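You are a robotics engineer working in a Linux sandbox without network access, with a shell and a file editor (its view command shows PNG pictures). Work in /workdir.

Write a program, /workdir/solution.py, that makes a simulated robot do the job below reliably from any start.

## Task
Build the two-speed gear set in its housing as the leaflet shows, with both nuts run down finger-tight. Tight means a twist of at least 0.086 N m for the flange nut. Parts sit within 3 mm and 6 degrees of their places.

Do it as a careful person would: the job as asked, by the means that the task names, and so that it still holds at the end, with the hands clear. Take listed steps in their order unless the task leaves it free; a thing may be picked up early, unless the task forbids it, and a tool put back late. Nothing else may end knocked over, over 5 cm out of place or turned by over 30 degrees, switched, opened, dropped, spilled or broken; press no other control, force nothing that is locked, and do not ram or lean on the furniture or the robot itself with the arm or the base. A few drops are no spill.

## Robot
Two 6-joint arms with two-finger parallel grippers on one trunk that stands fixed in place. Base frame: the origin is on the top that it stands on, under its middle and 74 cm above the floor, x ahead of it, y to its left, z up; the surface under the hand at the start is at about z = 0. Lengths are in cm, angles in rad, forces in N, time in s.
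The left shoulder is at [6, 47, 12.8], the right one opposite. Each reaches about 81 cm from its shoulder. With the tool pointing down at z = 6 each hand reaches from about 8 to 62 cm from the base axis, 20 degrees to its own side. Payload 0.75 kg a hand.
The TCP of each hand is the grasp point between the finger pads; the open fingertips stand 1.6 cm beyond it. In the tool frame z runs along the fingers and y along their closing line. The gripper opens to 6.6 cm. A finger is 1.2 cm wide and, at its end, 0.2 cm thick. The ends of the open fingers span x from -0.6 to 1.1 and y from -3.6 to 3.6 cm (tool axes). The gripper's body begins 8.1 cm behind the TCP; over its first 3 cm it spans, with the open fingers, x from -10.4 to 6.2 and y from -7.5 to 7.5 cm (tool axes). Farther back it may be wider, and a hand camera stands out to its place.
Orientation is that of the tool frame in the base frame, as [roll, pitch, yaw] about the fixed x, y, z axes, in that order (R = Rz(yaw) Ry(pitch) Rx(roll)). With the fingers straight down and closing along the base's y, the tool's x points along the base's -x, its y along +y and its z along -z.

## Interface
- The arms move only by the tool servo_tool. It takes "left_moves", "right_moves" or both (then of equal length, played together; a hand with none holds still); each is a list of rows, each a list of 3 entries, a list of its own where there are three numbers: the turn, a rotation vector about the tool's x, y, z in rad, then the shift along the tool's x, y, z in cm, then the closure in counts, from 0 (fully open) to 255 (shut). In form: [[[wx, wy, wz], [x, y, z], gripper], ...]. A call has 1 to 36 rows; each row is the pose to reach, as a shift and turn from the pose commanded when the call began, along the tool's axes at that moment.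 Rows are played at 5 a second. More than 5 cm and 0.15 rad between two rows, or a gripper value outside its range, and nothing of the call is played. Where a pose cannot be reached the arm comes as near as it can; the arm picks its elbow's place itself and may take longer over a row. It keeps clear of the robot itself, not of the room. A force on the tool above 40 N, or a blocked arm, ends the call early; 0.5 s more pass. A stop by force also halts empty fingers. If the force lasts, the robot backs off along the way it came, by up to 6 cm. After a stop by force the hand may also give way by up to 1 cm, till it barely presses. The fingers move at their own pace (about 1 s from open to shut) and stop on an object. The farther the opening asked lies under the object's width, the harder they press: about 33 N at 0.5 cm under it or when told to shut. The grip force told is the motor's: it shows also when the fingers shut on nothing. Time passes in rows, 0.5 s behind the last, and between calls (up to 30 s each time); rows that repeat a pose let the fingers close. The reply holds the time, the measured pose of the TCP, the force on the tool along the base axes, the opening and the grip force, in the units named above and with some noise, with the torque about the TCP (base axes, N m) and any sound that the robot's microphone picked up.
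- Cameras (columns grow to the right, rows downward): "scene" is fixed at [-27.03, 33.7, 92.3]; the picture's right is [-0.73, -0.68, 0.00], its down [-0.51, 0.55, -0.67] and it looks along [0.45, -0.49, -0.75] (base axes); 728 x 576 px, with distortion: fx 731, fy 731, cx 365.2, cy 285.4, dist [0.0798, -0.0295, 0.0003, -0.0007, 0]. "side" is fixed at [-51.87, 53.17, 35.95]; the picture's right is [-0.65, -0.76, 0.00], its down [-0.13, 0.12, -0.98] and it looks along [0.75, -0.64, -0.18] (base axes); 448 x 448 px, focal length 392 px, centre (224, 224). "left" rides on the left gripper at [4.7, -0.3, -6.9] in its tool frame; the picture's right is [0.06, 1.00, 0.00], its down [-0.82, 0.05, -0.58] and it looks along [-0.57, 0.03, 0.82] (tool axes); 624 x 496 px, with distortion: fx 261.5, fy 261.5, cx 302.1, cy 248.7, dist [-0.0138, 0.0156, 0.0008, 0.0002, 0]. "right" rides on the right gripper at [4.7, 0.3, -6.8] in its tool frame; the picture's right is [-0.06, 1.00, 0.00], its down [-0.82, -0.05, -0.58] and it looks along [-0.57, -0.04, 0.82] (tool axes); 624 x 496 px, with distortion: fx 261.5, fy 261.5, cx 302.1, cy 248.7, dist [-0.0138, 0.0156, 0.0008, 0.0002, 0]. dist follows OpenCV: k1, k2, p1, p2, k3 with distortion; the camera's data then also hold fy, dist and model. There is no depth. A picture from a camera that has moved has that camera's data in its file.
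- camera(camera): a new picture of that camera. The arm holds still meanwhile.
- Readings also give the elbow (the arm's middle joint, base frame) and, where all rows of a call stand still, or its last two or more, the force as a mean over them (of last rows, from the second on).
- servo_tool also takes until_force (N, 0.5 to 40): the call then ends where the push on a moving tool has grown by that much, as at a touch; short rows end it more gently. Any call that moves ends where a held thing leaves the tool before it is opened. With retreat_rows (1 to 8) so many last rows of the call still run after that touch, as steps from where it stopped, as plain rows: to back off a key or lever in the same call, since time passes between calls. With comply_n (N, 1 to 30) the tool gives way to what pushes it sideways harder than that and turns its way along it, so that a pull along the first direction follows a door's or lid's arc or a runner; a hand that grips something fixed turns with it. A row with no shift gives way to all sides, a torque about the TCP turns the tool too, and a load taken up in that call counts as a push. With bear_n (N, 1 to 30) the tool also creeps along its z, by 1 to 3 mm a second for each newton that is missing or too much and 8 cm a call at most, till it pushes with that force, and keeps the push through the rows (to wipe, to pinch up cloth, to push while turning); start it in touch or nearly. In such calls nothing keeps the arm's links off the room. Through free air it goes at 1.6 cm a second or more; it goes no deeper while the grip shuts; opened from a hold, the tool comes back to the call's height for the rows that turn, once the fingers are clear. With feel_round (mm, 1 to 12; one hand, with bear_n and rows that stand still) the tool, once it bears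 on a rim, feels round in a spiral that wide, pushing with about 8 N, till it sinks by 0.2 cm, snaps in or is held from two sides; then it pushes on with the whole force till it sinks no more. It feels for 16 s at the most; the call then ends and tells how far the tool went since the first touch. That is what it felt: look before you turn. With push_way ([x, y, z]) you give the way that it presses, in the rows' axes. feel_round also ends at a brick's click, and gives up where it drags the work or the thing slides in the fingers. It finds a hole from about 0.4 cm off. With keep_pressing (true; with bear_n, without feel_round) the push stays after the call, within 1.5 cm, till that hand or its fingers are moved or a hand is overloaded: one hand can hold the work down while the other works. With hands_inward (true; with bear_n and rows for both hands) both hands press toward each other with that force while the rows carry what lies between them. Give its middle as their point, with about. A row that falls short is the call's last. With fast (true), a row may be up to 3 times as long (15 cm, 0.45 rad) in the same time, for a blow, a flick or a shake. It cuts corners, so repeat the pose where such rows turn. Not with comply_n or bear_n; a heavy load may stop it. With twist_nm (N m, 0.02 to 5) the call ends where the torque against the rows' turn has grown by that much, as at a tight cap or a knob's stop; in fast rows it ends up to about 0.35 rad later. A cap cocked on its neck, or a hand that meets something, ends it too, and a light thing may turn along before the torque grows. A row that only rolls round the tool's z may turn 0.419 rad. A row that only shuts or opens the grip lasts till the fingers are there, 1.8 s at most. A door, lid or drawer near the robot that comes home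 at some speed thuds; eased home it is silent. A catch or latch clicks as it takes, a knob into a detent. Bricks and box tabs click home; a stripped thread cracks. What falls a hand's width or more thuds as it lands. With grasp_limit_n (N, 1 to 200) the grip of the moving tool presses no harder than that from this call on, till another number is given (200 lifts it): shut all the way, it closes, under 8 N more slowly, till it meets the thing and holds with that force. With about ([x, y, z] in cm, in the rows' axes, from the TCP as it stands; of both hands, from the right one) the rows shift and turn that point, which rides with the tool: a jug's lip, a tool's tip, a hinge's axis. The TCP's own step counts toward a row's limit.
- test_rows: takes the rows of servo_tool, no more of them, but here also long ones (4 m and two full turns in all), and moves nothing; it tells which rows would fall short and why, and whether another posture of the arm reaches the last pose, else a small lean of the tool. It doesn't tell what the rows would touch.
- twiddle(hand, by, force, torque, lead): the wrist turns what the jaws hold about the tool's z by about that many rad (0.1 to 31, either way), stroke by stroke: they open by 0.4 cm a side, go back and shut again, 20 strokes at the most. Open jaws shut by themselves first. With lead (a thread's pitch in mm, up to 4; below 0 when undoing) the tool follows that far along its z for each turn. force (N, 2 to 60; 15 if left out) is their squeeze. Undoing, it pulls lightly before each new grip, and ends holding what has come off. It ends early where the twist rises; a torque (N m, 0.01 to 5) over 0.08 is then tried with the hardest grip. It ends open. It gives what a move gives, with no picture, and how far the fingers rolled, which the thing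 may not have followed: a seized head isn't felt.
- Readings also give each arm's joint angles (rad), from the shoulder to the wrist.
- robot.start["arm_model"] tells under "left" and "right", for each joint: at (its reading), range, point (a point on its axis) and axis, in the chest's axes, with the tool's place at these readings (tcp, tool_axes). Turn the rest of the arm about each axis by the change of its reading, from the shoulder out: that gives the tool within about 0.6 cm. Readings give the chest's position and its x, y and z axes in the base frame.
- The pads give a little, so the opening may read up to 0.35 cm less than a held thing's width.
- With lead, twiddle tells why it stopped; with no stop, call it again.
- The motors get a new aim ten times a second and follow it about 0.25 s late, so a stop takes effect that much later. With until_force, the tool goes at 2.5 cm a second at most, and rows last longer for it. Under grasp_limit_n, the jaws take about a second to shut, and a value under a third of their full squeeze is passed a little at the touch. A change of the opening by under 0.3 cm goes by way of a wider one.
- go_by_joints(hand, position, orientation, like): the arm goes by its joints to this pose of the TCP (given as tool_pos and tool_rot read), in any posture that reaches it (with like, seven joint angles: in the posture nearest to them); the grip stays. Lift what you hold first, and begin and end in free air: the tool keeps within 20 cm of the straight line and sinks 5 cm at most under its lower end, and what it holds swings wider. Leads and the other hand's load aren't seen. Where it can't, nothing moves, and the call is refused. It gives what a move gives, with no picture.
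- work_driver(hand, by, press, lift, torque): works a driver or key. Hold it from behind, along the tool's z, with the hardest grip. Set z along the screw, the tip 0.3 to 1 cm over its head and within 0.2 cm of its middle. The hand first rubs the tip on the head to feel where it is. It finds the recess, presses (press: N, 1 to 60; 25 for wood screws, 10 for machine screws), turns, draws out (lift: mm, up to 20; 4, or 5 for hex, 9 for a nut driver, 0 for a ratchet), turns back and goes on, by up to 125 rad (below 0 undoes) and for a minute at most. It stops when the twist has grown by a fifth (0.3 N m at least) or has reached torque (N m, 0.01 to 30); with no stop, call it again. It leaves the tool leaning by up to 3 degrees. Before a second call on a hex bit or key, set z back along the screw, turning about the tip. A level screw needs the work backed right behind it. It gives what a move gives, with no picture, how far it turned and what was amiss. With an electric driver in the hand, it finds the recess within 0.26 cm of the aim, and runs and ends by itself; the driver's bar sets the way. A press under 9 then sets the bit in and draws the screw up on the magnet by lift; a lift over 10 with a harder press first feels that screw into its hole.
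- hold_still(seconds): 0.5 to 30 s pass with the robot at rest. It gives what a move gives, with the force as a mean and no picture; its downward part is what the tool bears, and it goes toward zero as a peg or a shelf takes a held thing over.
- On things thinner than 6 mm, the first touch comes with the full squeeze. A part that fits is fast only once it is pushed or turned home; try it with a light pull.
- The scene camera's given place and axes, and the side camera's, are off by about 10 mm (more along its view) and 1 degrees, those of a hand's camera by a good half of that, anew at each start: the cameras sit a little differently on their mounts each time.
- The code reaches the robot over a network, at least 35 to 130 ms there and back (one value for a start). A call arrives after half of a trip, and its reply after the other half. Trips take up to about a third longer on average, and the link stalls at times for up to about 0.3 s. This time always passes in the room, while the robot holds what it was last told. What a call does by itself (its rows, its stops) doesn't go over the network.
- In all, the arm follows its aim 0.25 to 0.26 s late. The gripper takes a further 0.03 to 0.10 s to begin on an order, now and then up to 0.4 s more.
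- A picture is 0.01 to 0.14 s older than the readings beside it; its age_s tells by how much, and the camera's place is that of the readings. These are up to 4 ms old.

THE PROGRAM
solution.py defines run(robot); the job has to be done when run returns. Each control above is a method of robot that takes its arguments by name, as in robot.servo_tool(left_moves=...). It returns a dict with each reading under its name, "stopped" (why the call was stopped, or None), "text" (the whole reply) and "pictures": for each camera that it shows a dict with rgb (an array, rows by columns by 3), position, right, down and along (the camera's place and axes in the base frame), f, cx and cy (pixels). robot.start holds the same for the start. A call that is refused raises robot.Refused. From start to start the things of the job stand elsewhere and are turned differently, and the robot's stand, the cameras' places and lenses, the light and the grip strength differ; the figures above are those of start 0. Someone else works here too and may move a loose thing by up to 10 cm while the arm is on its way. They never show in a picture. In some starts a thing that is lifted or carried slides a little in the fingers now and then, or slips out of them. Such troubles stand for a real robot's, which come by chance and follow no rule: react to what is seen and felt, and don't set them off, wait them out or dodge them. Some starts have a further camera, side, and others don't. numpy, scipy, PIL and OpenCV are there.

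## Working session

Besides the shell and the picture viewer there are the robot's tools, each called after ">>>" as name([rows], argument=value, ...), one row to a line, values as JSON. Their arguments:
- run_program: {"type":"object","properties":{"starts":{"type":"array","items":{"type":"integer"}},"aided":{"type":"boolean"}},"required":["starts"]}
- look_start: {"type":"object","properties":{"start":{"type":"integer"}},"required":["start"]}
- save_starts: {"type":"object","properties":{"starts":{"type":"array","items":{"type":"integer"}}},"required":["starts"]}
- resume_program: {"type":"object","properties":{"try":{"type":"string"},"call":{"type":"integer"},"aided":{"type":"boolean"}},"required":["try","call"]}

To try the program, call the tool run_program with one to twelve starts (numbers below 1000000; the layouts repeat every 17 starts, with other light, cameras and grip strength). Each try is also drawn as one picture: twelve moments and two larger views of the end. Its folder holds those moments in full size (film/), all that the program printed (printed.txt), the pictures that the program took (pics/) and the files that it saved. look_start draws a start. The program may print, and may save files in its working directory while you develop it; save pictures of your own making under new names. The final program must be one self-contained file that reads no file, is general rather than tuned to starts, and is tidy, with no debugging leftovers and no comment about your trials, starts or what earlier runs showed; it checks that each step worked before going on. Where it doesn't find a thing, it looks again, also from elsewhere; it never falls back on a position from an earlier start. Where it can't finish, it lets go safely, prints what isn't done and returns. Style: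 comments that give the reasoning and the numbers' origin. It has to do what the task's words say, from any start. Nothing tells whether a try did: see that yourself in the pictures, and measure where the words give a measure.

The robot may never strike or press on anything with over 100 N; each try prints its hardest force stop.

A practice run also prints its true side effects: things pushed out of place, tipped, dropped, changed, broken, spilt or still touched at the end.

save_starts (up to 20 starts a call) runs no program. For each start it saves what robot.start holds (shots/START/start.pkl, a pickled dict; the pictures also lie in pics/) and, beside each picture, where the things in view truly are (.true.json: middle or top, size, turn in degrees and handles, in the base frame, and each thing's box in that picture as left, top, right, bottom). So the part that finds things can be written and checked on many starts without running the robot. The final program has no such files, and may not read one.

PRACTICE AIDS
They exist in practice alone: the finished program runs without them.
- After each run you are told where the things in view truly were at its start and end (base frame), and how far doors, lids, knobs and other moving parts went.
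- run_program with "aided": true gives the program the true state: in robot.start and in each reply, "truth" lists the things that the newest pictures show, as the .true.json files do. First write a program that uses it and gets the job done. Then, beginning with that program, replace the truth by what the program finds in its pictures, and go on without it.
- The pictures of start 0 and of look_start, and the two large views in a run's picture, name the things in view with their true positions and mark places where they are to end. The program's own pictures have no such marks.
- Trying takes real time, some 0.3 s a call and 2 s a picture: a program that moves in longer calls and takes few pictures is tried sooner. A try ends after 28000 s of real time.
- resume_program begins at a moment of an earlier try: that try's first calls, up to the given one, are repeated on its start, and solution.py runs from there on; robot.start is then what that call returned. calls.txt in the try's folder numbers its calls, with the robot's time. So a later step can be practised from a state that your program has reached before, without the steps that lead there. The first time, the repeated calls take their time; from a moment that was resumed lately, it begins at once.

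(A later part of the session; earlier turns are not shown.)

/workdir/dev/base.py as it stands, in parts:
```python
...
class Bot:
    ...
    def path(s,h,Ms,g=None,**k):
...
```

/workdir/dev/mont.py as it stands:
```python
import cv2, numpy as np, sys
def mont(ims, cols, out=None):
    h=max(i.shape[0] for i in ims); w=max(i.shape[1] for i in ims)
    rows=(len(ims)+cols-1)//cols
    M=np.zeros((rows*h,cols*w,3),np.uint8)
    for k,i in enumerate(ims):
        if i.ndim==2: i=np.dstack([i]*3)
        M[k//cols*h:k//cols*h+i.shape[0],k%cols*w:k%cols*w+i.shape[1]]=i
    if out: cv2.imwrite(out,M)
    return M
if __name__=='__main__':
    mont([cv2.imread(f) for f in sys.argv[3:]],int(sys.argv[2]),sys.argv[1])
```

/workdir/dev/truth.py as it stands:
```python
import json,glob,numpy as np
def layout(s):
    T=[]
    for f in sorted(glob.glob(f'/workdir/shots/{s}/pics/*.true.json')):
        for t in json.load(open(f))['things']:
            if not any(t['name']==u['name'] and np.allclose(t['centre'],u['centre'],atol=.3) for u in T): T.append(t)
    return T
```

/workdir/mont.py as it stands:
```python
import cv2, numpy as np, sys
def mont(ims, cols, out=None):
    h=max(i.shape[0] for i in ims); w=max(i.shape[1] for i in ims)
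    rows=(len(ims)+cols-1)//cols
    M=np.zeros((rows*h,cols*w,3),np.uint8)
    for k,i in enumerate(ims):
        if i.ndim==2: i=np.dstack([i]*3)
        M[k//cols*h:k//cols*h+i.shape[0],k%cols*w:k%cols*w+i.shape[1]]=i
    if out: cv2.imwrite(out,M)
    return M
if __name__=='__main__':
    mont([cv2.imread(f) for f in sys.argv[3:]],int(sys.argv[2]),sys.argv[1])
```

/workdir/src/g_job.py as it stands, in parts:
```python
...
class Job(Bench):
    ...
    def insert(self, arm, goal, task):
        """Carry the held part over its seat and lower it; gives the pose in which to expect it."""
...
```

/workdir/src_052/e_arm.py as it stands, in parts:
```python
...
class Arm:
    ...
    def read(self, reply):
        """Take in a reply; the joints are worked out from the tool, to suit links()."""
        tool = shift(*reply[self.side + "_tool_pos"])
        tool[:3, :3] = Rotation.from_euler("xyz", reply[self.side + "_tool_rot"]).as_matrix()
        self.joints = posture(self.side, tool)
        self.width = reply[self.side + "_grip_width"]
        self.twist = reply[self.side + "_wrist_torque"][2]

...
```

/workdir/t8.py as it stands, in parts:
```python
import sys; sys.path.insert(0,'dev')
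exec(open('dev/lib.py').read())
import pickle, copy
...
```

>>> run_program(starts=[820000,820001,820002,820003,820004,820005,820006,820007,820008,820009,820010,820011])

```text
start 820000: the program ran to its end; ended at 950 s after 554 calls; force stops 0; side effects: none; picture: runs/056_start820000/film.png
truly, at the start (base frame, cm): ball bearing middle [17.1, 8.7, 0.5], turned -171.0 degrees; ball bearing middle [13.1, 26.2, 0.5], turned 141.0 degrees; ball bearing middle [14.1, 16.4, 0.5], turned 95.0 degrees; ball bearing middle [42.3, 7.3, 0.5], turned -108.0 degrees; input shaft middle [41.0, 27.5, 5.0], turned -25.0 degrees; output shaft middle [41.0, 22.5, 5.0], turned -12.0 degrees; small drive gear middle [35.0, 33.7, 0.7], turned 50.0 degrees; large driven gear middle [12.8, -6.6, 0.7], turned 169.0 degrees; large drive gear middle [31.2, -18.7, 0.7], turned -22.0 degrees; small driven gear middle [44.4, -2.9, 0.7], turned -111.0 degrees; spacer sleeve middle [39.0, -0.8, 1.0], turned -157.0 degrees; grooved shift collar middle [29.4, -29.0, 1.0], turned 88.0 degrees; shift fork middle [20.5, -35.1, 1.2], turned 36.0 degrees; shift rail middle [41.0, 17.5, 3.8], turned 92.0 degrees; bearing plate middle [54.6, -24.9, 0.5], turned 121.0 degrees; flange nut middle [44.8, -10.1, 0.5], turned -4.0 degrees
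truly, at the end (base frame, cm): ball bearing middle [31.0, 2.1, 2.4], turned 179.0 degrees; ball bearing middle [31.0, 2.1, 9.5], turned 157.0 degrees; ball bearing middle [31.0, -2.1, 2.4], turned 64.0 degrees; ball bearing middle [31.0, -2.1, 9.5], turned -154.0 degrees; input shaft middle [31.0, 2.0, 6.1], turned -16.0 degrees; output shaft middle [31.0, -2.1, 6.1], turned -58.0 degrees; small drive gear middle [31.0, 2.0, 4.2], turned -17.0 degrees; large driven gear middle [31.0, -2.0, 4.2], turned 171.0 degrees; large drive gear middle [31.0, 2.0, 7.6], turned 43.0 degrees; small driven gear middle [31.0, -2.1, 7.6], turned -95.0 degrees; grooved shift collar middle [31.0, -2.0, 5.9], turned 134.0 degrees; shift fork middle [29.2, -3.8, 6.7], turned -134.0 degrees; shift rail middle [27.6, -5.5, 6.8], turned 93.0 degrees; bearing plate middle [29.8, 0.0, 9.0], turned -90.0 degrees; flange nut middle [31.0, -7.8, 10.0], turned -26.0 degrees; flange nut middle [31.0, 7.8, 10.0], turned -142.0 degrees

start 820001: the program ran to its end; ended at 789 s after 497 calls; force stops 0; side effects: none; picture: runs/056_start820001/film.png
truly, at the start (base frame, cm): ball bearing middle [31.1, 15.7, 0.5], turned 142.0 degrees; ball bearing middle [22.0, -2.1, 0.5], turned 37.0 degrees; ball bearing middle [12.2, 18.7, 0.5], turned 13.0 degrees; ball bearing middle [46.6, 21.4, 0.5], turned 136.0 degrees; input shaft middle [41.0, 17.5, 5.0], turned -25.0 degrees; output shaft middle [41.0, 12.5, 5.0], turned -12.0 degrees; small drive gear middle [18.0, 26.1, 0.7], turned 154.0 degrees; large driven gear middle [28.1, -28.4, 0.7], turned 163.0 degrees; large drive gear middle [21.1, -16.0, 0.7], turned 119.0 degrees; small driven gear middle [26.9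, 7.2, 0.7], turned -54.0 degrees; spacer sleeve middle [42.5, -12.6, 1.0], turned -127.0 degrees; grooved shift collar middle [48.7, -17.3, 1.0], turned -81.0 degrees; shift fork middle [12.3, -26.6, 1.2], turned -59.0 degrees; shift rail middle [41.0, 7.5, 3.8], turned 92.0 degrees; bearing plate middle [30.3, -44.3, 0.5], turned -98.0 degrees; flange nut middle [13.0, 10.3, 0.5], turned -125.0 degrees
truly, at the end (base frame, cm): ball bearing middle [31.0, -12.1, 2.4], turned 96.0 degrees; ball bearing middle [31.0, -7.9, 2.4], turned 20.0 degrees; ball bearing middle [31.0, -7.9, 9.5], turned -17.0 degrees; ball bearing middle [31.1, -12.1, 9.5], turned -179.0 degrees; input shaft middle [31.0, -7.9, 6.1], turned -32.0 degrees; output shaft middle [31.0, -12.1, 6.1], turned -31.0 degrees; small drive gear middle [31.0, -7.9, 4.2], turned -96.0 degrees; large driven gear middle [31.1, -12.0, 4.2], turned -153.0 degrees; large drive gear middle [31.0, -7.9, 7.6], turned 30.0 degrees; small driven gear middle [31.0, -12.1, 7.6], turned -45.0 degrees; grooved shift collar middle [31.0, -12.0, 5.9], turned -66.0 degrees; shift fork middle [29.2, -13.8, 6.7], turned -135.0 degrees; shift rail middle [27.6, -15.5, 6.8], turned 47.0 degrees; bearing plate middle [29.9, -10.0, 9.0], turned -90.0 degrees; flange nut middle [31.0, -17.8, 10.0], turned -30.0 degrees; flange nut middle [31.0, -2.2, 10.0], turned 102.0 degrees

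start 820002: the program ran to its end; ended at 802 s after 482 calls; force stops 0; side effects: none; picture: runs/056_start820002/film.png
truly, at the start (base frame, cm): ball bearing middle [26.0, 15.0, 0.5], turned -74.0 degrees; ball bearing middle [44.8, 18.5, 0.5], turned -147.0 degrees; ball bearing middle [31.3, 27.6, 0.5], turned -101.0 degrees; ball bearing middle [38.6, 31.7, 0.5], turned -153.0 degrees; input shaft middle [36.0, 22.5, 5.0], turned -25.0 degrees; output shaft middle [36.0, 17.5, 5.0], turned -12.0 degrees; small drive gear middle [10.8, 4.3, 0.7], turned -115.0 degrees; large driven gear middle [27.2, -32.3, 0.7], turned 53.0 degrees; large drive gear middle [43.0, -16.1, 0.7], turned 17.0 degrees; small driven gear middle [39.1, -6.8, 0.7], turned 132.0 degrees; spacer sleeve middle [36.4, -17.5, 1.0], turned 159.0 degrees; grooved shift collar middle [11.1, -22.5, 1.0], turned -130.0 degrees; shift fork middle [9.3, -8.7, 1.2], turned 105.0 degrees; shift rail middle [36.0, 12.5, 3.8], turned 92.0 degrees; bearing plate middle [38.8, -33.5, 0.5], turned 101.0 degrees; flange nut middle [29.6, 21.0, 0.5], turned 71.0 degrees
truly, at the end (base frame, cm): ball bearing middle [26.0, -7.1, 9.5], turned -58.0 degrees; ball bearing middle [26.0, -2.9, 9.5], turned 154.0 degrees; ball bearing middle [26.0, -7.1, 2.4], turned -130.0 degrees; ball bearing middle [26.0, -2.9, 2.4], turned -17.0 degrees; input shaft middle [26.0, -2.9, 6.1], turned -30.0 degrees; output shaft middle [26.0, -7.1, 6.1], turned -43.0 degrees; small drive gear middle [26.0, -2.9, 4.2], turned -89.0 degrees; large driven gear middle [26.0, -7.1, 4.2], turned 120.0 degrees; large drive gear middle [26.0, -2.9, 7.6], turned 31.0 degrees; small driven gear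 middle [26.0, -7.1, 7.6], turned -165.0 degrees; spacer sleeve middle [26.0, -2.9, 5.9], turned -125.0 degrees; grooved shift collar middle [26.0, -7.1, 5.9], turned -129.0 degrees; shift fork middle [24.2, -8.8, 6.7], turned -135.0 degrees; shift rail middle [22.6, -10.5, 6.8], turned 106.0 degrees; bearing plate middle [24.8, -5.0, 9.0], turned -90.0 degrees; flange nut middle [26.0, 2.8, 10.0], turned 154.0 degrees

start 820003: the program ran to its end; ended at 853 s after 525 calls; force stops 0; side effects: none; picture: runs/056_start820003/film.png
truly, at the start (base frame, cm): ball bearing middle [26.3, 18.0, 0.5], turned 4.0 degrees; ball bearing middle [25.4, 6.5, 0.5], turned -168.0 degrees; ball bearing middle [50.5, 23.8, 0.5], turned -180.0 degrees; ball bearing middle [44.9, -4.7, 0.5], turned -1.0 degrees; input shaft middle [41.0, 17.5, 5.0], turned -25.0 degrees; output shaft middle [41.0, 12.5, 5.0], turned -12.0 degrees; small drive gear middle [19.9, 21.1, 0.7], turned -76.0 degrees; large driven gear middle [44.7, -18.8, 0.7], turned -98.0 degrees; large drive gear middle [24.9, -37.1, 0.7], turned 158.0 degrees; small driven gear middle [25.9, 25.2, 0.7], turned -80.0 degrees; spacer sleeve middle [18.1, -28.5, 1.0], turned 142.0 degrees; grooved shift collar middle [36.9, -49.7, 1.0], turned -78.0 degrees; shift fork middle [19.7, -47.3, 1.2], turned 83.0 degrees; shift rail middle [41.0, 7.5, 3.8], turned 92.0 degrees; bearing plate middle [40.2, -35.4, 0.5], turned -100.0 degrees; flange nut middle [52.1, 1.4, 0.5], turned -73.0 degrees
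truly, at the end (base frame, cm): ball bearing middle [31.0, -12.1, 9.5], turned 34.0 degrees; ball bearing middle [31.0, -7.9, 2.4], turned -170.0 degrees; ball bearing middle [31.0, -8.0, 9.5], turned 164.0 degrees; ball bearing middle [31.0, -12.1, 2.4], turned -31.0 degrees; input shaft middle [31.0, -7.9, 6.1], turned -29.0 degrees; output shaft middle [31.0, -12.1, 6.1], turned -24.0 degrees; small drive gear middle [31.0, -7.9, 4.2], turned 91.0 degrees; large driven gear middle [31.0, -12.0, 4.2], turned -61.0 degrees; large drive gear middle [31.0, -7.9, 7.6], turned -149.0 degrees; small driven gear middle [31.0, -12.1, 7.6], turned -108.0 degrees; spacer sleeve middle [31.0, -7.9, 5.9], turned 173.0 degrees; shift fork middle [29.3, -13.8, 6.7], turned -135.0 degrees; shift rail middle [27.6, -15.5, 6.8], turned 77.0 degrees; bearing plate middle [29.9, -10.1, 9.0], turned -90.0 degrees; flange nut middle [31.0, -17.8, 10.0], turned -22.0 degrees; flange nut middle [31.0, -2.2, 10.0], turned 45.0 degrees

start 820004: the program ran to its end; ended at 826 s after 510 calls; force stops 0; side effects: none; picture: runs/056_start820004/film.png
truly, at the start (base frame, cm): ball bearing middle [20.7, 27.7, 0.5], turned 86.0 degrees; ball bearing middle [48.5, 13.4, 0.5], turned -149.0 degrees; ball bearing middle [25.0, 18.6, 0.5], turned -126.0 degrees; ball bearing middle [14.6, 4.0, 0.5], turned -90.0 degrees; input shaft middle [41.0, 27.5, 5.0], turned -25.0 degrees; output shaft middle [41.0, 22.5, 5.0], turned -12.0 degrees; small drive gear middle [13.3, 18.9, 0.7], turned -159.0 degrees; large driven gear middle [33.3, -17.9, 0.7], turned -84.0 degrees; large drive gear middle [39.4, -27.1, 0.7], turned -165.0 degrees; small driven gear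 middle [46.7, 3.9, 0.7], turned -13.0 degrees; spacer sleeve middle [19.9, -2.0, 1.0], turned 150.0 degrees; grooved shift collar middle [40.7, -36.2, 1.0], turned -83.0 degrees; shift fork middle [11.8, -26.0, 1.2], turned 5.0 degrees; shift rail middle [41.0, 17.5, 3.8], turned 92.0 degrees; bearing plate middle [47.5, -11.9, 0.5], turned 90.0 degrees; flange nut middle [35.2, 32.7, 0.5], turned 43.0 degrees
truly, at the end (base frame, cm): ball bearing middle [31.0, -2.0, 2.4], turned 25.0 degrees; ball bearing middle [31.0, 2.1, 9.5], turned -148.0 degrees; ball bearing middle [31.0, -2.1, 9.5], turned -156.0 degrees; ball bearing middle [31.0, 2.1, 2.4], turned -70.0 degrees; input shaft middle [31.0, 2.1, 6.1], turned -30.0 degrees; output shaft middle [31.0, -2.0, 6.1], turned -75.0 degrees; small drive gear middle [31.0, 2.1, 4.2], turned -150.0 degrees; large driven gear middle [31.0, -2.1, 4.2], turned -60.0 degrees; large drive gear middle [31.0, 2.1, 7.6], turned -90.0 degrees; small driven gear middle [31.0, -2.1, 7.6], turned -75.0 degrees; spacer sleeve middle [31.0, 2.1, 5.9], turned 121.0 degrees; grooved shift collar middle [31.0, -2.0, 5.9], turned -22.0 degrees; shift fork middle [29.2, -3.8, 6.7], turned -135.0 degrees; shift rail middle [27.6, -5.5, 6.8], turned 93.0 degrees; bearing plate middle [29.9, 0.0, 9.0], turned -90.0 degrees; flange nut middle [31.0, 7.8, 10.0], turned 165.0 degrees

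start 820005: the program ran to its end; ended at 932 s after 532 calls; force stops 0; side effects: none; picture: runs/056_start820005/film.png
truly, at the start (base frame, cm): ball bearing middle [45.9, 34.3, 0.5], turned 166.0 degrees; ball bearing middle [46.2, 18.4, 0.5], turned -14.0 degrees; ball bearing middle [14.5, 23.0, 0.5], turned 92.0 degrees; ball bearing middle [13.6, 12.8, 0.5], turned -59.0 degrees; input shaft middle [41.0, 27.5, 5.0], turned -25.0 degrees; output shaft middle [41.0, 22.5, 5.0], turned -12.0 degrees; small drive gear middle [46.2, 9.5, 0.7], turned 36.0 degrees; large driven gear middle [33.4, -34.6, 0.7], turned -42.0 degrees; large drive gear middle [29.3, -19.5, 0.7], turned -86.0 degrees; small driven gear middle [28.5, 30.0, 0.7], turned 121.0 degrees; spacer sleeve middle [19.4, -33.8, 1.0], turned 2.0 degrees; grooved shift collar middle [14.4, -17.4, 1.0], turned 83.0 degrees; shift fork middle [52.6, -23.2, 1.2], turned 86.0 degrees; shift rail middle [41.0, 17.5, 3.8], turned 92.0 degrees; bearing plate middle [42.2, -19.0, 0.5], turned 74.0 degrees; flange nut middle [41.5, 0.1, 0.5], turned 112.0 degrees
truly, at the end (base frame, cm): ball bearing middle [31.0, 2.0, 9.5], turned 61.0 degrees; ball bearing middle [31.0, -2.1, 9.5], turned -71.0 degrees; ball bearing middle [31.0, 2.1, 2.4], turned -123.0 degrees; ball bearing middle [31.0, -2.0, 2.4], turned -90.0 degrees; input shaft middle [31.0, 2.0, 6.1], turned -17.0 degrees; output shaft middle [31.0, -2.1, 6.1], turned -73.0 degrees; small drive gear middle [31.0, 2.1, 4.2], turned 43.0 degrees; large driven gear middle [31.0, -2.1, 4.2], turned -9.0 degrees; large drive gear middle [31.0, 2.1, 7.6], turned -17.0 degrees; small driven gear middle [31.0, -2.1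, 7.6], turned 54.0 degrees; spacer sleeve middle [31.0, 2.0, 5.9], turned 2.0 degrees; grooved shift collar middle [31.0, -2.1, 5.9], turned 82.0 degrees; shift fork middle [29.3, -3.8, 6.7], turned -135.0 degrees; shift rail middle [27.6, -5.4, 6.8], turned 101.0 degrees; bearing plate middle [29.8, 0.0, 9.0], turned -90.0 degrees; flange nut middle [31.0, 7.8, 10.0], turned -130.0 degrees

start 820006: the program ran to its end; ended at 767 s after 477 calls; force stops 0; side effects: none; picture: runs/056_start820006/film.png
truly, at the start (base frame, cm): ball bearing middle [29.4, 23.8, 0.5], turned -164.0 degrees; ball bearing middle [19.6, 22.0, 0.5], turned -163.0 degrees; ball bearing middle [12.7, 6.1, 0.5], turned -67.0 degrees; ball bearing middle [41.9, 0.0, 0.5], turned -100.0 degrees; input shaft middle [41.0, 27.5, 5.0], turned -25.0 degrees; output shaft middle [41.0, 22.5, 5.0], turned -12.0 degrees; small drive gear middle [49.0, 19.5, 0.7], turned -120.0 degrees; large driven gear middle [22.4, -20.2, 0.7], turned -176.0 degrees; large drive gear middle [32.8, -23.9, 0.7], turned -52.0 degrees; small driven gear middle [50.6, 4.8, 0.7], turned 58.0 degrees; spacer sleeve middle [20.7, 12.1, 1.0], turned -59.0 degrees; grooved shift collar middle [43.1, -7.5, 1.0], turned -113.0 degrees; shift fork middle [23.6, -33.6, 1.2], turned -23.0 degrees; shift rail middle [41.0, 17.5, 3.8], turned 92.0 degrees; bearing plate middle [43.2, -26.4, 0.5], turned -92.0 degrees; flange nut middle [19.9, 7.0, 0.5], turned -170.0 degrees
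truly, at the end (base frame, cm): ball bearing middle [31.0, -2.1, 2.4], turned 152.0 degrees; ball bearing middle [31.0, 2.1, 2.4], turned -12.0 degrees; ball bearing middle [31.0, 2.0, 9.5], turned -51.0 degrees; ball bearing middle [31.0, -2.1, 9.5], turned -146.0 degrees; input shaft middle [31.0, 2.0, 6.1], turned -15.0 degrees; output shaft middle [31.0, -2.0, 6.1], turned -73.0 degrees; small drive gear middle [31.0, 2.1, 4.2], turned -135.0 degrees; large driven gear middle [31.0, -2.0, 4.2], turned -130.0 degrees; large drive gear middle [31.0, 2.0, 7.6], turned -15.0 degrees; small driven gear middle [31.0, -2.0, 7.6], turned -8.0 degrees; spacer sleeve middle [31.0, 2.0, 5.9], turned -178.0 degrees; grooved shift collar middle [31.0, -2.0, 5.9], turned -66.0 degrees; shift fork middle [29.2, -3.8, 6.7], turned -134.0 degrees; shift rail middle [27.6, -5.5, 6.8], turned 102.0 degrees; bearing plate middle [29.9, 0.0, 9.0], turned -90.0 degrees; flange nut middle [31.0, -7.8, 10.0], turned -22.0 degrees

start 820007: the program ran to its end; ended at 836 s after 507 calls; force stops 0; side effects: none; picture: runs/056_start820007/film.png
truly, at the start (base frame, cm): ball bearing middle [28.1, 24.2, 0.5], turned 76.0 degrees; ball bearing middle [19.8, 5.0, 0.5], turned -55.0 degrees; ball bearing middle [30.6, 40.1, 0.5], turned 118.0 degrees; ball bearing middle [22.2, 35.9, 0.5], turned -162.0 degrees; input shaft middle [41.0, 27.5, 5.0], turned -25.0 degrees; output shaft middle [41.0, 22.5, 5.0], turned -12.0 degrees; small drive gear middle [16.8, -6.9, 0.7], turned -10.0 degrees; large driven gear middle [3.5, -13.1, 0.7], turned -35.0 degrees; large drive gear middle [18.7, -34.4, 0.7], turned -175.0 degrees; small driven gear middle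 [42.2, -3.7, 0.7], turned 154.0 degrees; spacer sleeve middle [23.2, -14.9, 1.0], turned -115.0 degrees; grooved shift collar middle [36.3, -21.0, 1.0], turned -96.0 degrees; shift fork middle [35.6, -38.0, 1.2], turned 108.0 degrees; shift rail middle [41.0, 17.5, 3.8], turned 92.0 degrees; bearing plate middle [58.0, -32.2, 0.5], turned -152.0 degrees; flange nut middle [40.7, 8.5, 0.5], turned -37.0 degrees
truly, at the end (base frame, cm): ball bearing middle [31.0, 2.0, 9.5], turned 56.0 degrees; ball bearing middle [31.0, 2.1, 2.4], turned -129.0 degrees; ball bearing middle [31.0, -2.0, 2.4], turned 3.0 degrees; ball bearing middle [31.0, -2.1, 9.5], turned 155.0 degrees; input shaft middle [31.0, 2.1, 6.1], turned -17.0 degrees; output shaft middle [31.0, -2.0, 6.1], turned -75.0 degrees; small drive gear middle [31.0, 2.1, 4.2], turned -17.0 degrees; large driven gear middle [31.0, -2.0, 4.2], turned -29.0 degrees; large drive gear middle [31.0, 2.1, 7.6], turned -137.0 degrees; small driven gear middle [31.0, -2.1, 7.6], turned -127.0 degrees; spacer sleeve middle [31.0, 2.1, 5.9], turned -131.0 degrees; grooved shift collar middle [31.0, -2.0, 5.9], turned -82.0 degrees; shift fork middle [29.2, -3.8, 6.7], turned -135.0 degrees; shift rail middle [27.6, -5.5, 6.8], turned 106.0 degrees; bearing plate middle [29.9, 0.0, 9.0], turned -90.0 degrees; flange nut middle [31.0, -7.8, 10.0], turned 36.0 degrees

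start 820008: the program ran to its end; ended at 792 s after 495 calls; force stops 0; side effects: none; picture: runs/056_start820008/film.png
truly, at the start (base frame, cm): ball bearing middle [47.7, 8.7, 0.5], turned -51.0 degrees; ball bearing middle [32.9, 46.5, 0.5], turned 144.0 degrees; ball bearing middle [19.4, 15.4, 0.5], turned -162.0 degrees; ball bearing middle [21.2, 22.8, 0.5], turned -36.0 degrees; input shaft middle [41.0, 32.5, 5.0], turned -25.0 degrees; output shaft middle [41.0, 27.5, 5.0], turned -12.0 degrees; small drive gear middle [29.3, 37.7, 0.7], turned -34.0 degrees; large driven gear middle [21.1, -2.0, 0.7], turned 99.0 degrees; large drive gear middle [29.0, -17.2, 0.7], turned 80.0 degrees; small driven gear middle [10.8, 15.3, 0.7], turned 133.0 degrees; spacer sleeve middle [41.8, 14.3, 1.0], turned 37.0 degrees; grooved shift collar middle [9.6, -21.3, 1.0], turned -19.0 degrees; shift fork middle [16.2, -22.7, 1.2], turned 101.0 degrees; shift rail middle [41.0, 22.5, 3.8], turned 92.0 degrees; bearing plate middle [42.0, -29.7, 0.5], turned -175.0 degrees; flange nut middle [44.8, -5.0, 0.5], turned -27.0 degrees
truly, at the end (base frame, cm): ball bearing middle [31.0, 2.9, 9.5], turned 25.0 degrees; ball bearing middle [31.0, 7.1, 2.4], turned -127.0 degrees; ball bearing middle [31.0, 7.1, 9.5], turned -130.0 degrees; ball bearing middle [31.0, 3.0, 2.4], turned -51.0 degrees; input shaft middle [31.0, 7.1, 6.1], turned -30.0 degrees; output shaft middle [31.0, 3.0, 6.1], turned -73.0 degrees; small drive gear middle [31.0, 7.1, 4.2], turned -90.0 degrees; large driven gear middle [31.0, 3.0, 4.2], turned 180.0 degrees; large drive gear middle [31.0, 7.1, 7.6], turned 150.0 degrees; small driven gear middle [31.0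, 2.9, 7.6], turned 74.0 degrees; spacer sleeve middle [31.0, 7.0, 5.9], turned 23.0 degrees; grooved shift collar middle [31.0, 3.0, 5.9], turned 29.0 degrees; shift fork middle [29.2, 1.2, 6.7], turned -134.0 degrees; shift rail middle [27.6, -0.5, 6.8], turned 92.0 degrees; bearing plate middle [29.9, 5.0, 9.0], turned -90.0 degrees; flange nut middle [31.0, -2.8, 10.0], turned 100.0 degrees

start 820009: the program ran to its end; ended at 898 s after 533 calls; force stops 0; side effects: none; picture: runs/056_start820009/film.png
truly, at the start (base frame, cm): ball bearing middle [41.9, 29.8, 0.5], turned 125.0 degrees; ball bearing middle [47.6, 23.5, 0.5], turned 155.0 degrees; ball bearing middle [6.8, 11.5, 0.5], turned -169.0 degrees; ball bearing middle [23.7, 22.5, 0.5], turned 164.0 degrees; input shaft middle [41.0, 17.5, 5.0], turned -25.0 degrees; output shaft middle [41.0, 12.5, 5.0], turned -12.0 degrees; small drive gear middle [19.6, 4.2, 0.7], turned -109.0 degrees; large driven gear middle [16.2, -29.0, 0.7], turned -53.0 degrees; large drive gear middle [21.1, -4.0, 0.7], turned 47.0 degrees; small driven gear middle [11.2, 20.6, 0.7], turned -121.0 degrees; spacer sleeve middle [44.3, -16.3, 1.0], turned 118.0 degrees; grooved shift collar middle [28.6, -41.2, 1.0], turned -12.0 degrees; shift fork middle [45.5, -25.7, 1.2], turned -27.0 degrees; shift rail middle [41.0, 7.5, 3.8], turned 92.0 degrees; bearing plate middle [57.0, -40.1, 0.5], turned 5.0 degrees; flange nut middle [34.6, 9.6, 0.5], turned -89.0 degrees
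truly, at the end (base frame, cm): ball bearing middle [31.0, -12.1, 2.4], turned 125.0 degrees; ball bearing middle [31.0, -12.1, 9.5], turned 154.0 degrees; ball bearing middle [31.0, -7.9, 9.5], turned -95.0 degrees; ball bearing middle [31.0, -7.9, 2.4], turned -46.0 degrees; input shaft middle [31.0, -7.9, 6.1], turned -30.0 degrees; output shaft middle [31.0, -12.1, 6.1], turned -27.0 degrees; small drive gear middle [31.1, -7.9, 4.2], turned -151.0 degrees; large driven gear middle [31.0, -12.1, 4.2], turned -39.0 degrees; large drive gear middle [31.0, -7.9, 7.6], turned -30.0 degrees; small driven gear middle [31.0, -12.1, 7.6], turned -76.0 degrees; spacer sleeve middle [31.1, -7.9, 5.9], turned 148.0 degrees; grooved shift collar middle [31.0, -12.0, 5.9], turned 80.0 degrees; shift fork middle [29.3, -13.8, 6.7], turned -135.0 degrees; shift rail middle [27.6, -15.5, 6.8], turned 61.0 degrees; bearing plate middle [29.9, -10.0, 9.0], turned -90.0 degrees; flange nut middle [31.0, -2.2, 10.0], turned -22.0 degrees

start 820010: the program ran to its end; ended at 839 s after 508 calls; force stops 0; side effects: none; picture: runs/056_start820010/film.png
truly, at the start (base frame, cm): ball bearing middle [26.3, 17.7, 0.5], turned -66.0 degrees; ball bearing middle [25.7, 41.5, 0.5], turned 41.0 degrees; ball bearing middle [49.3, 14.7, 0.5], turned -120.0 degrees; ball bearing middle [21.4, 31.6, 0.5], turned -40.0 degrees; input shaft middle [41.0, 27.5, 5.0], turned -25.0 degrees; output shaft middle [41.0, 22.5, 5.0], turned -12.0 degrees; small drive gear middle [28.7, 31.0, 0.7], turned 87.0 degrees; large driven gear middle [12.4, -18.8, 0.7], turned 32.0 degrees; large drive gear middle [21.6, -20.2, 0.7], turned 57.0 degrees; small driven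 gear middle [6.3, 14.3, 0.7], turned 126.0 degrees; spacer sleeve middle [15.1, -5.5, 1.0], turned -38.0 degrees; grooved shift collar middle [47.9, -4.2, 1.0], turned -163.0 degrees; shift fork middle [24.0, -30.2, 1.2], turned -77.0 degrees; shift rail middle [41.0, 17.5, 3.8], turned 92.0 degrees; bearing plate middle [41.8, -19.4, 0.5], turned 10.0 degrees; flange nut middle [50.4, 21.8, 0.5], turned 91.0 degrees
truly, at the end (base frame, cm): ball bearing middle [31.1, 2.1, 9.5], turned -7.0 degrees; ball bearing middle [31.0, 2.1, 2.4], turned 141.0 degrees; ball bearing middle [31.1, -2.1, 9.5], turned -135.0 degrees; ball bearing middle [31.0, -2.1, 2.4], turned -132.0 degrees; input shaft middle [31.0, 2.1, 6.1], turned -30.0 degrees; output shaft middle [31.0, -2.1, 6.1], turned -76.0 degrees; small drive gear middle [31.1, 2.1, 4.2], turned 30.0 degrees; large driven gear middle [31.1, -2.0, 4.2], turned 100.0 degrees; large drive gear middle [31.1, 2.1, 7.6], turned 90.0 degrees; spacer sleeve middle [31.1, 2.1, 5.9], turned -82.0 degrees; grooved shift collar middle [31.0, -2.0, 5.9], turned -132.0 degrees; shift fork middle [29.2, -3.8, 6.7], turned -135.0 degrees; shift rail middle [27.6, -5.5, 6.8], turned 106.0 degrees; bearing plate middle [29.9, 0.0, 9.0], turned -90.0 degrees; flange nut middle [31.0, -7.8, 10.0], turned -78.0 degrees; flange nut middle [31.0, 7.8, 10.0], turned -136.0 degrees

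start 820011: the program ran to its end; ended at 844 s after 520 calls; force stops 0; side effects: none; picture: runs/056_start820011/film.png
truly, at the start (base frame, cm): ball bearing middle [29.2, 33.0, 0.5], turned 121.0 degrees; ball bearing middle [19.5, 0.4, 0.5], turned -11.0 degrees; ball bearing middle [18.3, 31.8, 0.5], turned -62.0 degrees; ball bearing middle [7.9, 7.7, 0.5], turned -69.0 degrees; input shaft middle [41.0, 27.5, 5.0], turned -25.0 degrees; output shaft middle [41.0, 22.5, 5.0], turned -12.0 degrees; small drive gear middle [23.2, 21.8, 0.7], turned 67.0 degrees; large driven gear middle [35.1, -41.1, 0.7], turned 54.0 degrees; large drive gear middle [19.6, -29.0, 0.7], turned -109.0 degrees; small driven gear middle [48.2, 9.1, 0.7], turned -90.0 degrees; spacer sleeve middle [44.3, 3.6, 1.0], turned -30.0 degrees; grooved shift collar middle [57.3, -27.5, 1.0], turned 107.0 degrees; shift fork middle [28.8, -27.7, 1.2], turned 21.0 degrees; shift rail middle [41.0, 17.5, 3.8], turned 92.0 degrees; bearing plate middle [44.6, -18.6, 0.5], turned -73.0 degrees; flange nut middle [20.4, 12.7, 0.5], turned 12.0 degrees
truly, at the end (base frame, cm): ball bearing middle [31.0, 2.1, 9.5], turned 90.0 degrees; ball bearing middle [31.0, 2.1, 2.4], turned 78.0 degrees; ball bearing middle [31.0, -2.1, 2.4], turned -152.0 degrees; ball bearing middle [31.0, -2.0, 9.5], turned -53.0 degrees; input shaft middle [31.0, 2.1, 6.1], turned -32.0 degrees; output shaft middle [31.0, -2.0, 6.1], turned -74.0 degrees; small drive gear middle [31.0, 2.1, 4.2], turned -31.0 degrees; large driven gear middle [31.0, -2.0, 4.2], turned 120.0 degrees; large drive gear middle [31.0, 2.1, 7.6], turned -96.0 degrees; small driven gear middle [31.0,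 -2.0, 7.6], turned -34.0 degrees; spacer sleeve middle [31.0, 2.1, 5.9], turned -106.0 degrees; grooved shift collar middle [31.0, -2.0, 5.9], turned 152.0 degrees; shift fork middle [29.2, -3.8, 6.7], turned -134.0 degrees; shift rail middle [27.6, -5.5, 6.8], turned 93.0 degrees; bearing plate middle [29.8, 0.0, 9.0], turned -90.0 degrees; flange nut middle [31.0, -7.8, 10.0], turned 98.0 degrees
```

```bash
cd /workdir; cat runs/056*/printed.txt | head; ls runs/056_start820002/film; ls runs/056_start820002/pics | tail -6; ls runs/056_start820002/pics | wc -l; tail -12 runs/056_start820002/calls.txt | cut -c1-200; python -c "
import cv2,glob
for f in sorted(glob.glob('runs/056_start820002/film/*.png'))[-4:]+['runs/056_start820002/film.png']: print(f,cv2.imread(f).shape)"
```

```text
00_0s.png
01_18s.png
02_79s.png
03_109s.png
04_140s.png
05_180s.png
06_256s.png
07_321s.png
08_398s.png
09_498s.png
10_687s.png
11_802s.png
513_right.json
513_right.png
520_right.json
520_right.png
527_right.json
527_right.png
282
471 783.5 s servo_tool
472 785.6 s servo_tool
473 785.8 s camera
474 786.9 s servo_tool
475 787.8 s servo_tool
476 792.4 s servo_tool
477 794.5 s servo_tool
478 795.8 s servo_tool
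479 797.6 s servo_tool
480 797.8 s camera
481 801.0 s servo_tool
482 802.0 s servo_tool
runs/056_start820002/film/08_398s.png (400, 640, 3)
runs/056_start820002/film/09_498s.png (400, 640, 3)
runs/056_start820002/film/10_687s.png (400, 640, 3)
runs/056_start820002/film/11_802s.png (400, 640, 3)
runs/056_start820002/film.png (1000, 1280, 3)
```

View /workdir/runs/056_start820002/film.png

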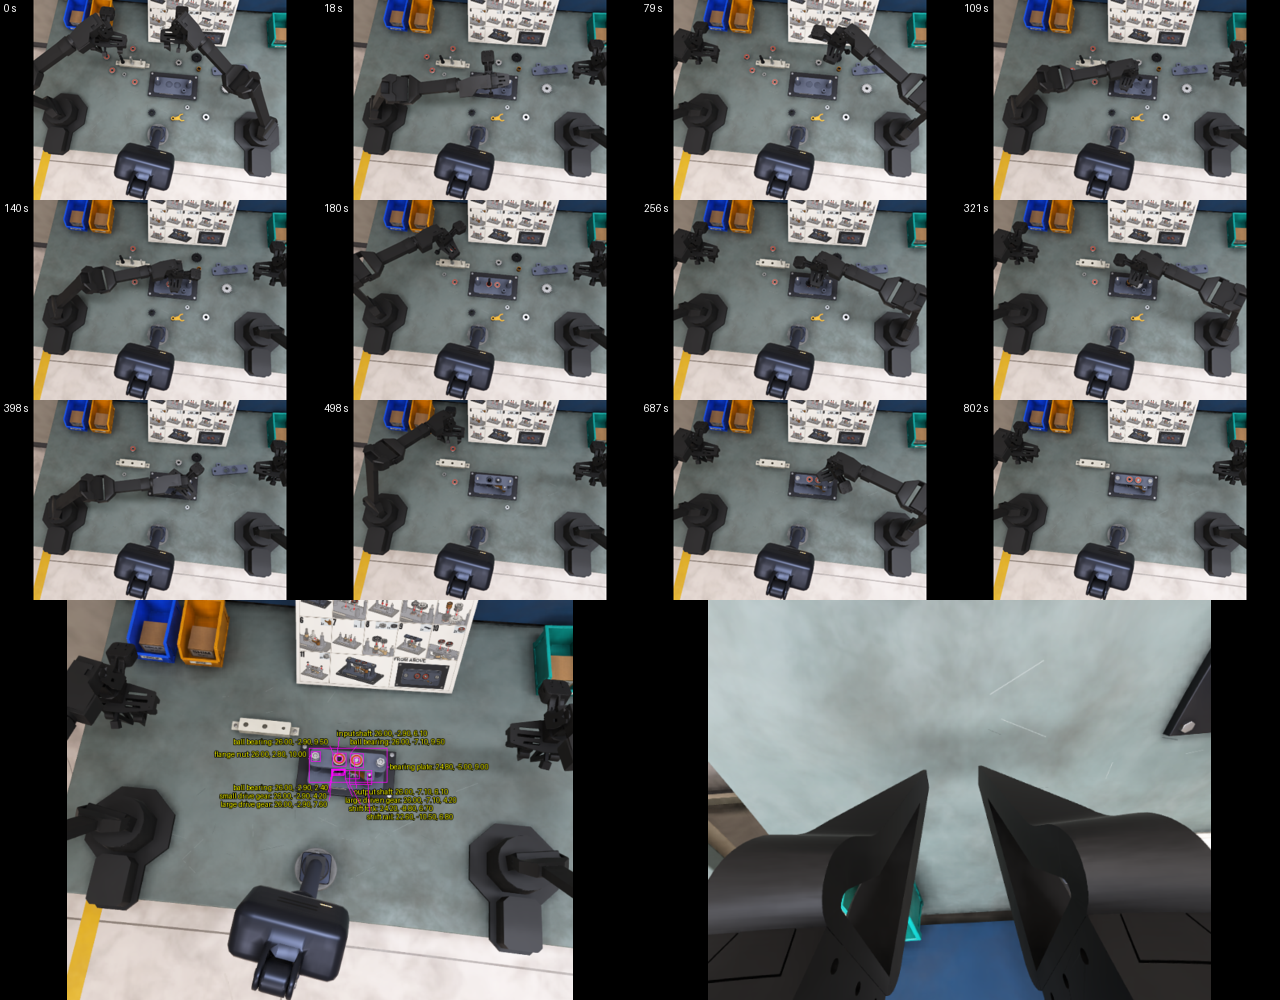

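```bash
cd /workdir && cat > t15.py <<'EOF'
import sys; sys.path.insert(0,'dev')
exec(open('dev/lib.py').read())
ims=[]
for d in sorted(glob.glob(f'runs/{sys.argv[1]}*')):
    f=sorted(glob.glob(d+'/pics/*.png'),key=lambda f:int(os.path.basename(f).split('_')[0]))[-1]
    a=cv2.imread(f)[0:300,112:492].copy()
    b=cv2.imread(sorted(glob.glob(d+'/film/*.png'))[-1]); b=cv2.resize(b[70:290,130:510],(380,220))
    a=np.vstack([a,b]); cv2.putText(a,d[-6:],(3,16),0,.55,(0,0,0),3); cv2.putText(a,d[-6:],(3,16),0,.55,(255,255,255),1); ims.append(a)
mont(ims,4,f'/workdir/v/ends_{sys.argv[1]}.png')
EOF
python t15.py 056
```

```text
(no output)
```

View /workdir/v/ends_056.png

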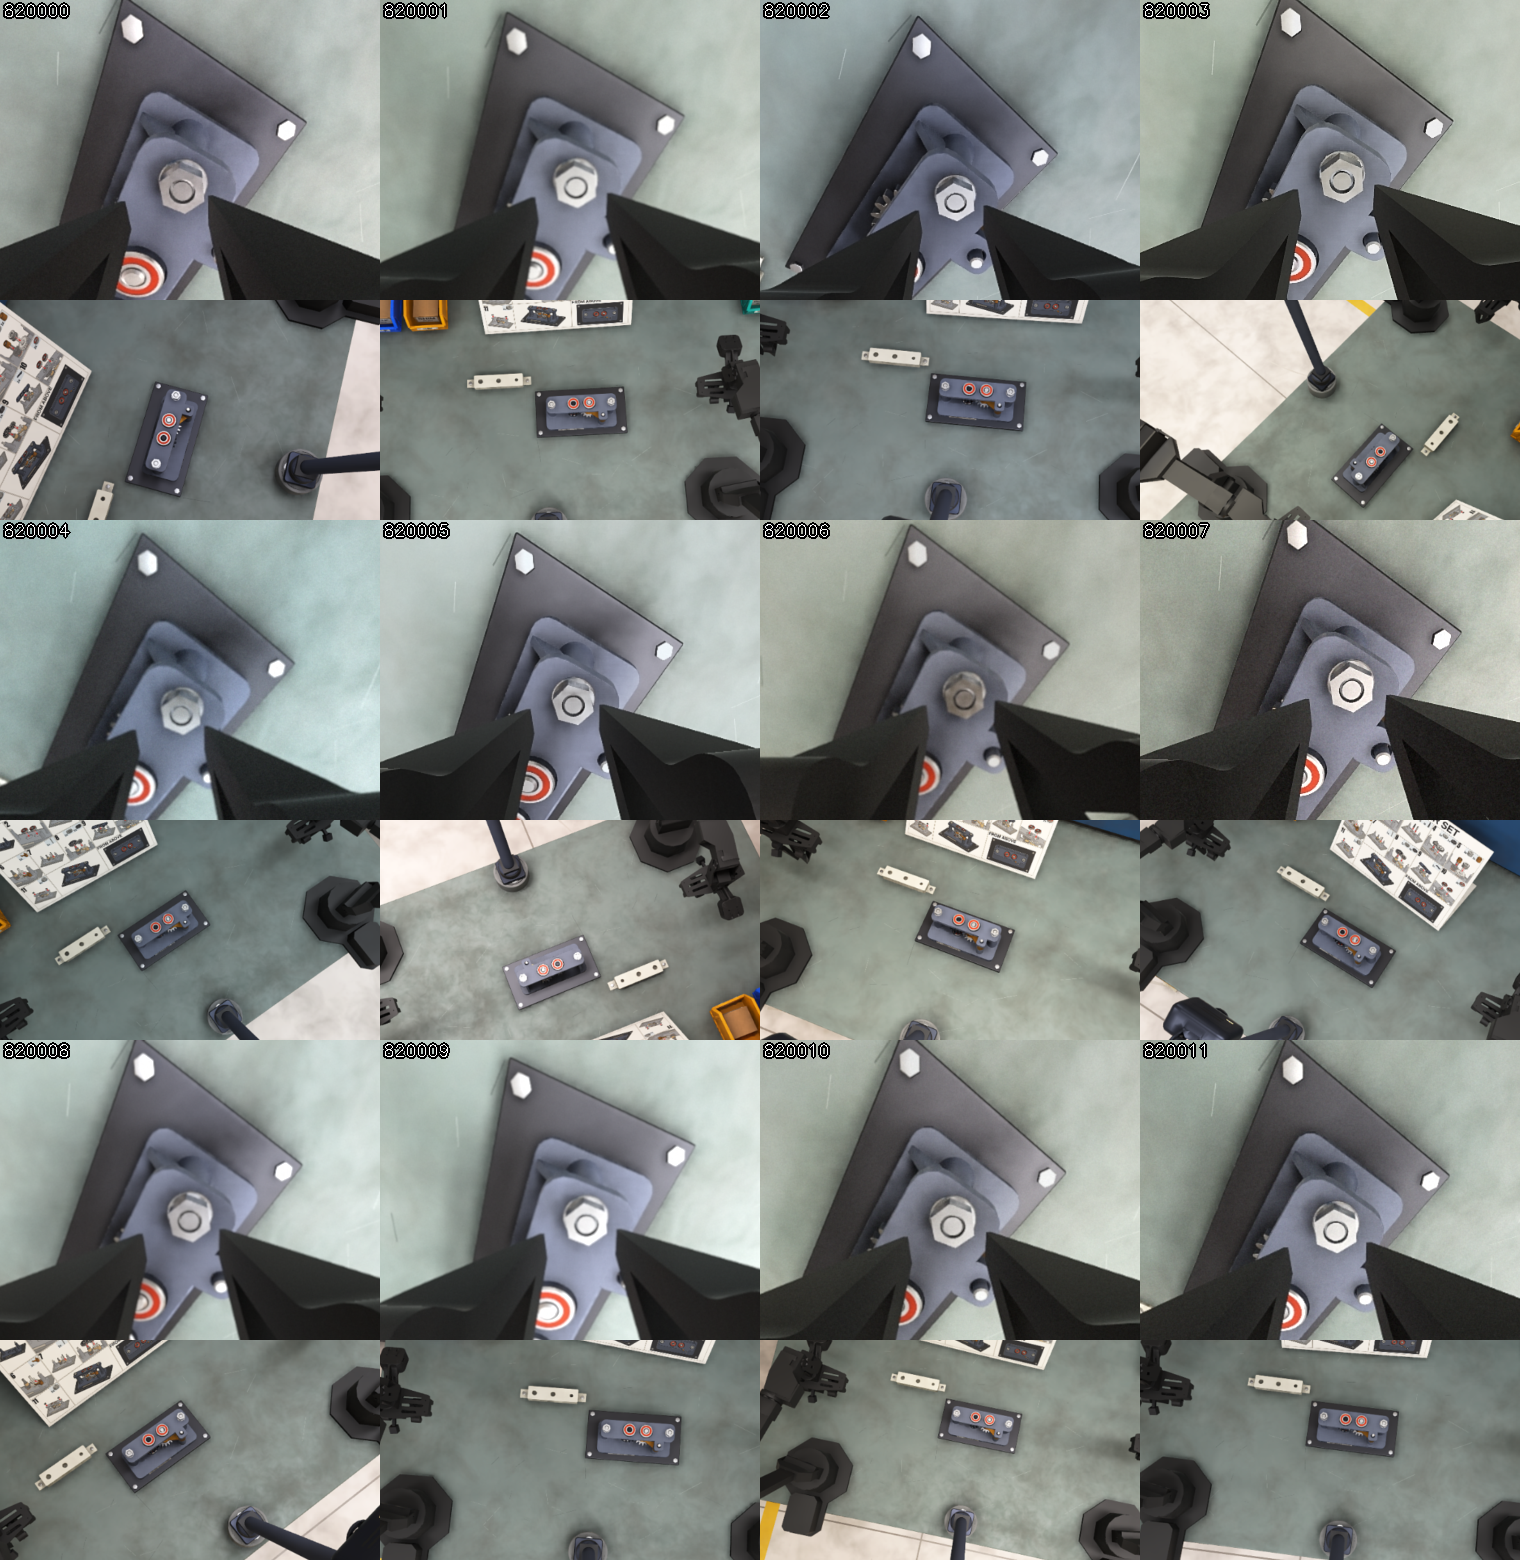

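```bash
cd /workdir && md5sum solution.py; cat runs/056*/calls.txt | awk '{$1="";$2="";print}' | sort | uniq -c | sort -rn | head; grep -h -B2 "TROUBLE.*not in the fingers" runs/055*/dbg.txt | cut -c1-120; python -c "print([s%17 for s in (820012,820013,820014,820015,820016,935000,935001,935002,935003,935004,935011,935014)])"
```

```text
16ab2d2b7fce809fe7c71ac8148476e6  solution.py
   4386   s servo_tool
   1730   s camera
     24   s hold_still
[335 582s]   gripped 3.1 [-0.45 -0.95 -0.19 -0.76  1.92 -4.74]
[336 584s]   bring 2.036 [-1.43 -2.33  1.91 -1.23  7.91 -8.28] 2.41
[336 584s] TROUBLE the ball bearing is not in the fingers ['ball bearing [31.0, -12.0] z[1.9, 2.9] tilt0 yaw98.0', 'ball
--
[317 495s]    >> servo_tool ['stopped in row 6 (left hand): the held thing left the tool; the commanded pose is now the 
[317 495s]   bring 2.159 [-0.24 -1.65  0.76 -7.65  0.52 -6.34] 0.0
[317 495s] TROUBLE the small driven gear is not in the fingers ['small driven gear [25.2, 25.1] z[0.0, 1.4] tilt0 yaw-79
--
[170 297s]   gripped 2.08 [-1.48  0.47 -0.15  4.2   3.69 -1.51]
[171 298s]   bring 2.115 [ 0.45 -0.44  0.79 -2.49 -3.22 -3.35] 0.97
[171 298s] TROUBLE the spacer sleeve is not in the fingers ['spacer sleeve [44.8, 3.9] z[0.0, 2.0] tilt0 yaw-35.0']
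[0, 1, 2, 3, 4, 0, 1, 2, 3, 4, 11, 14]
```

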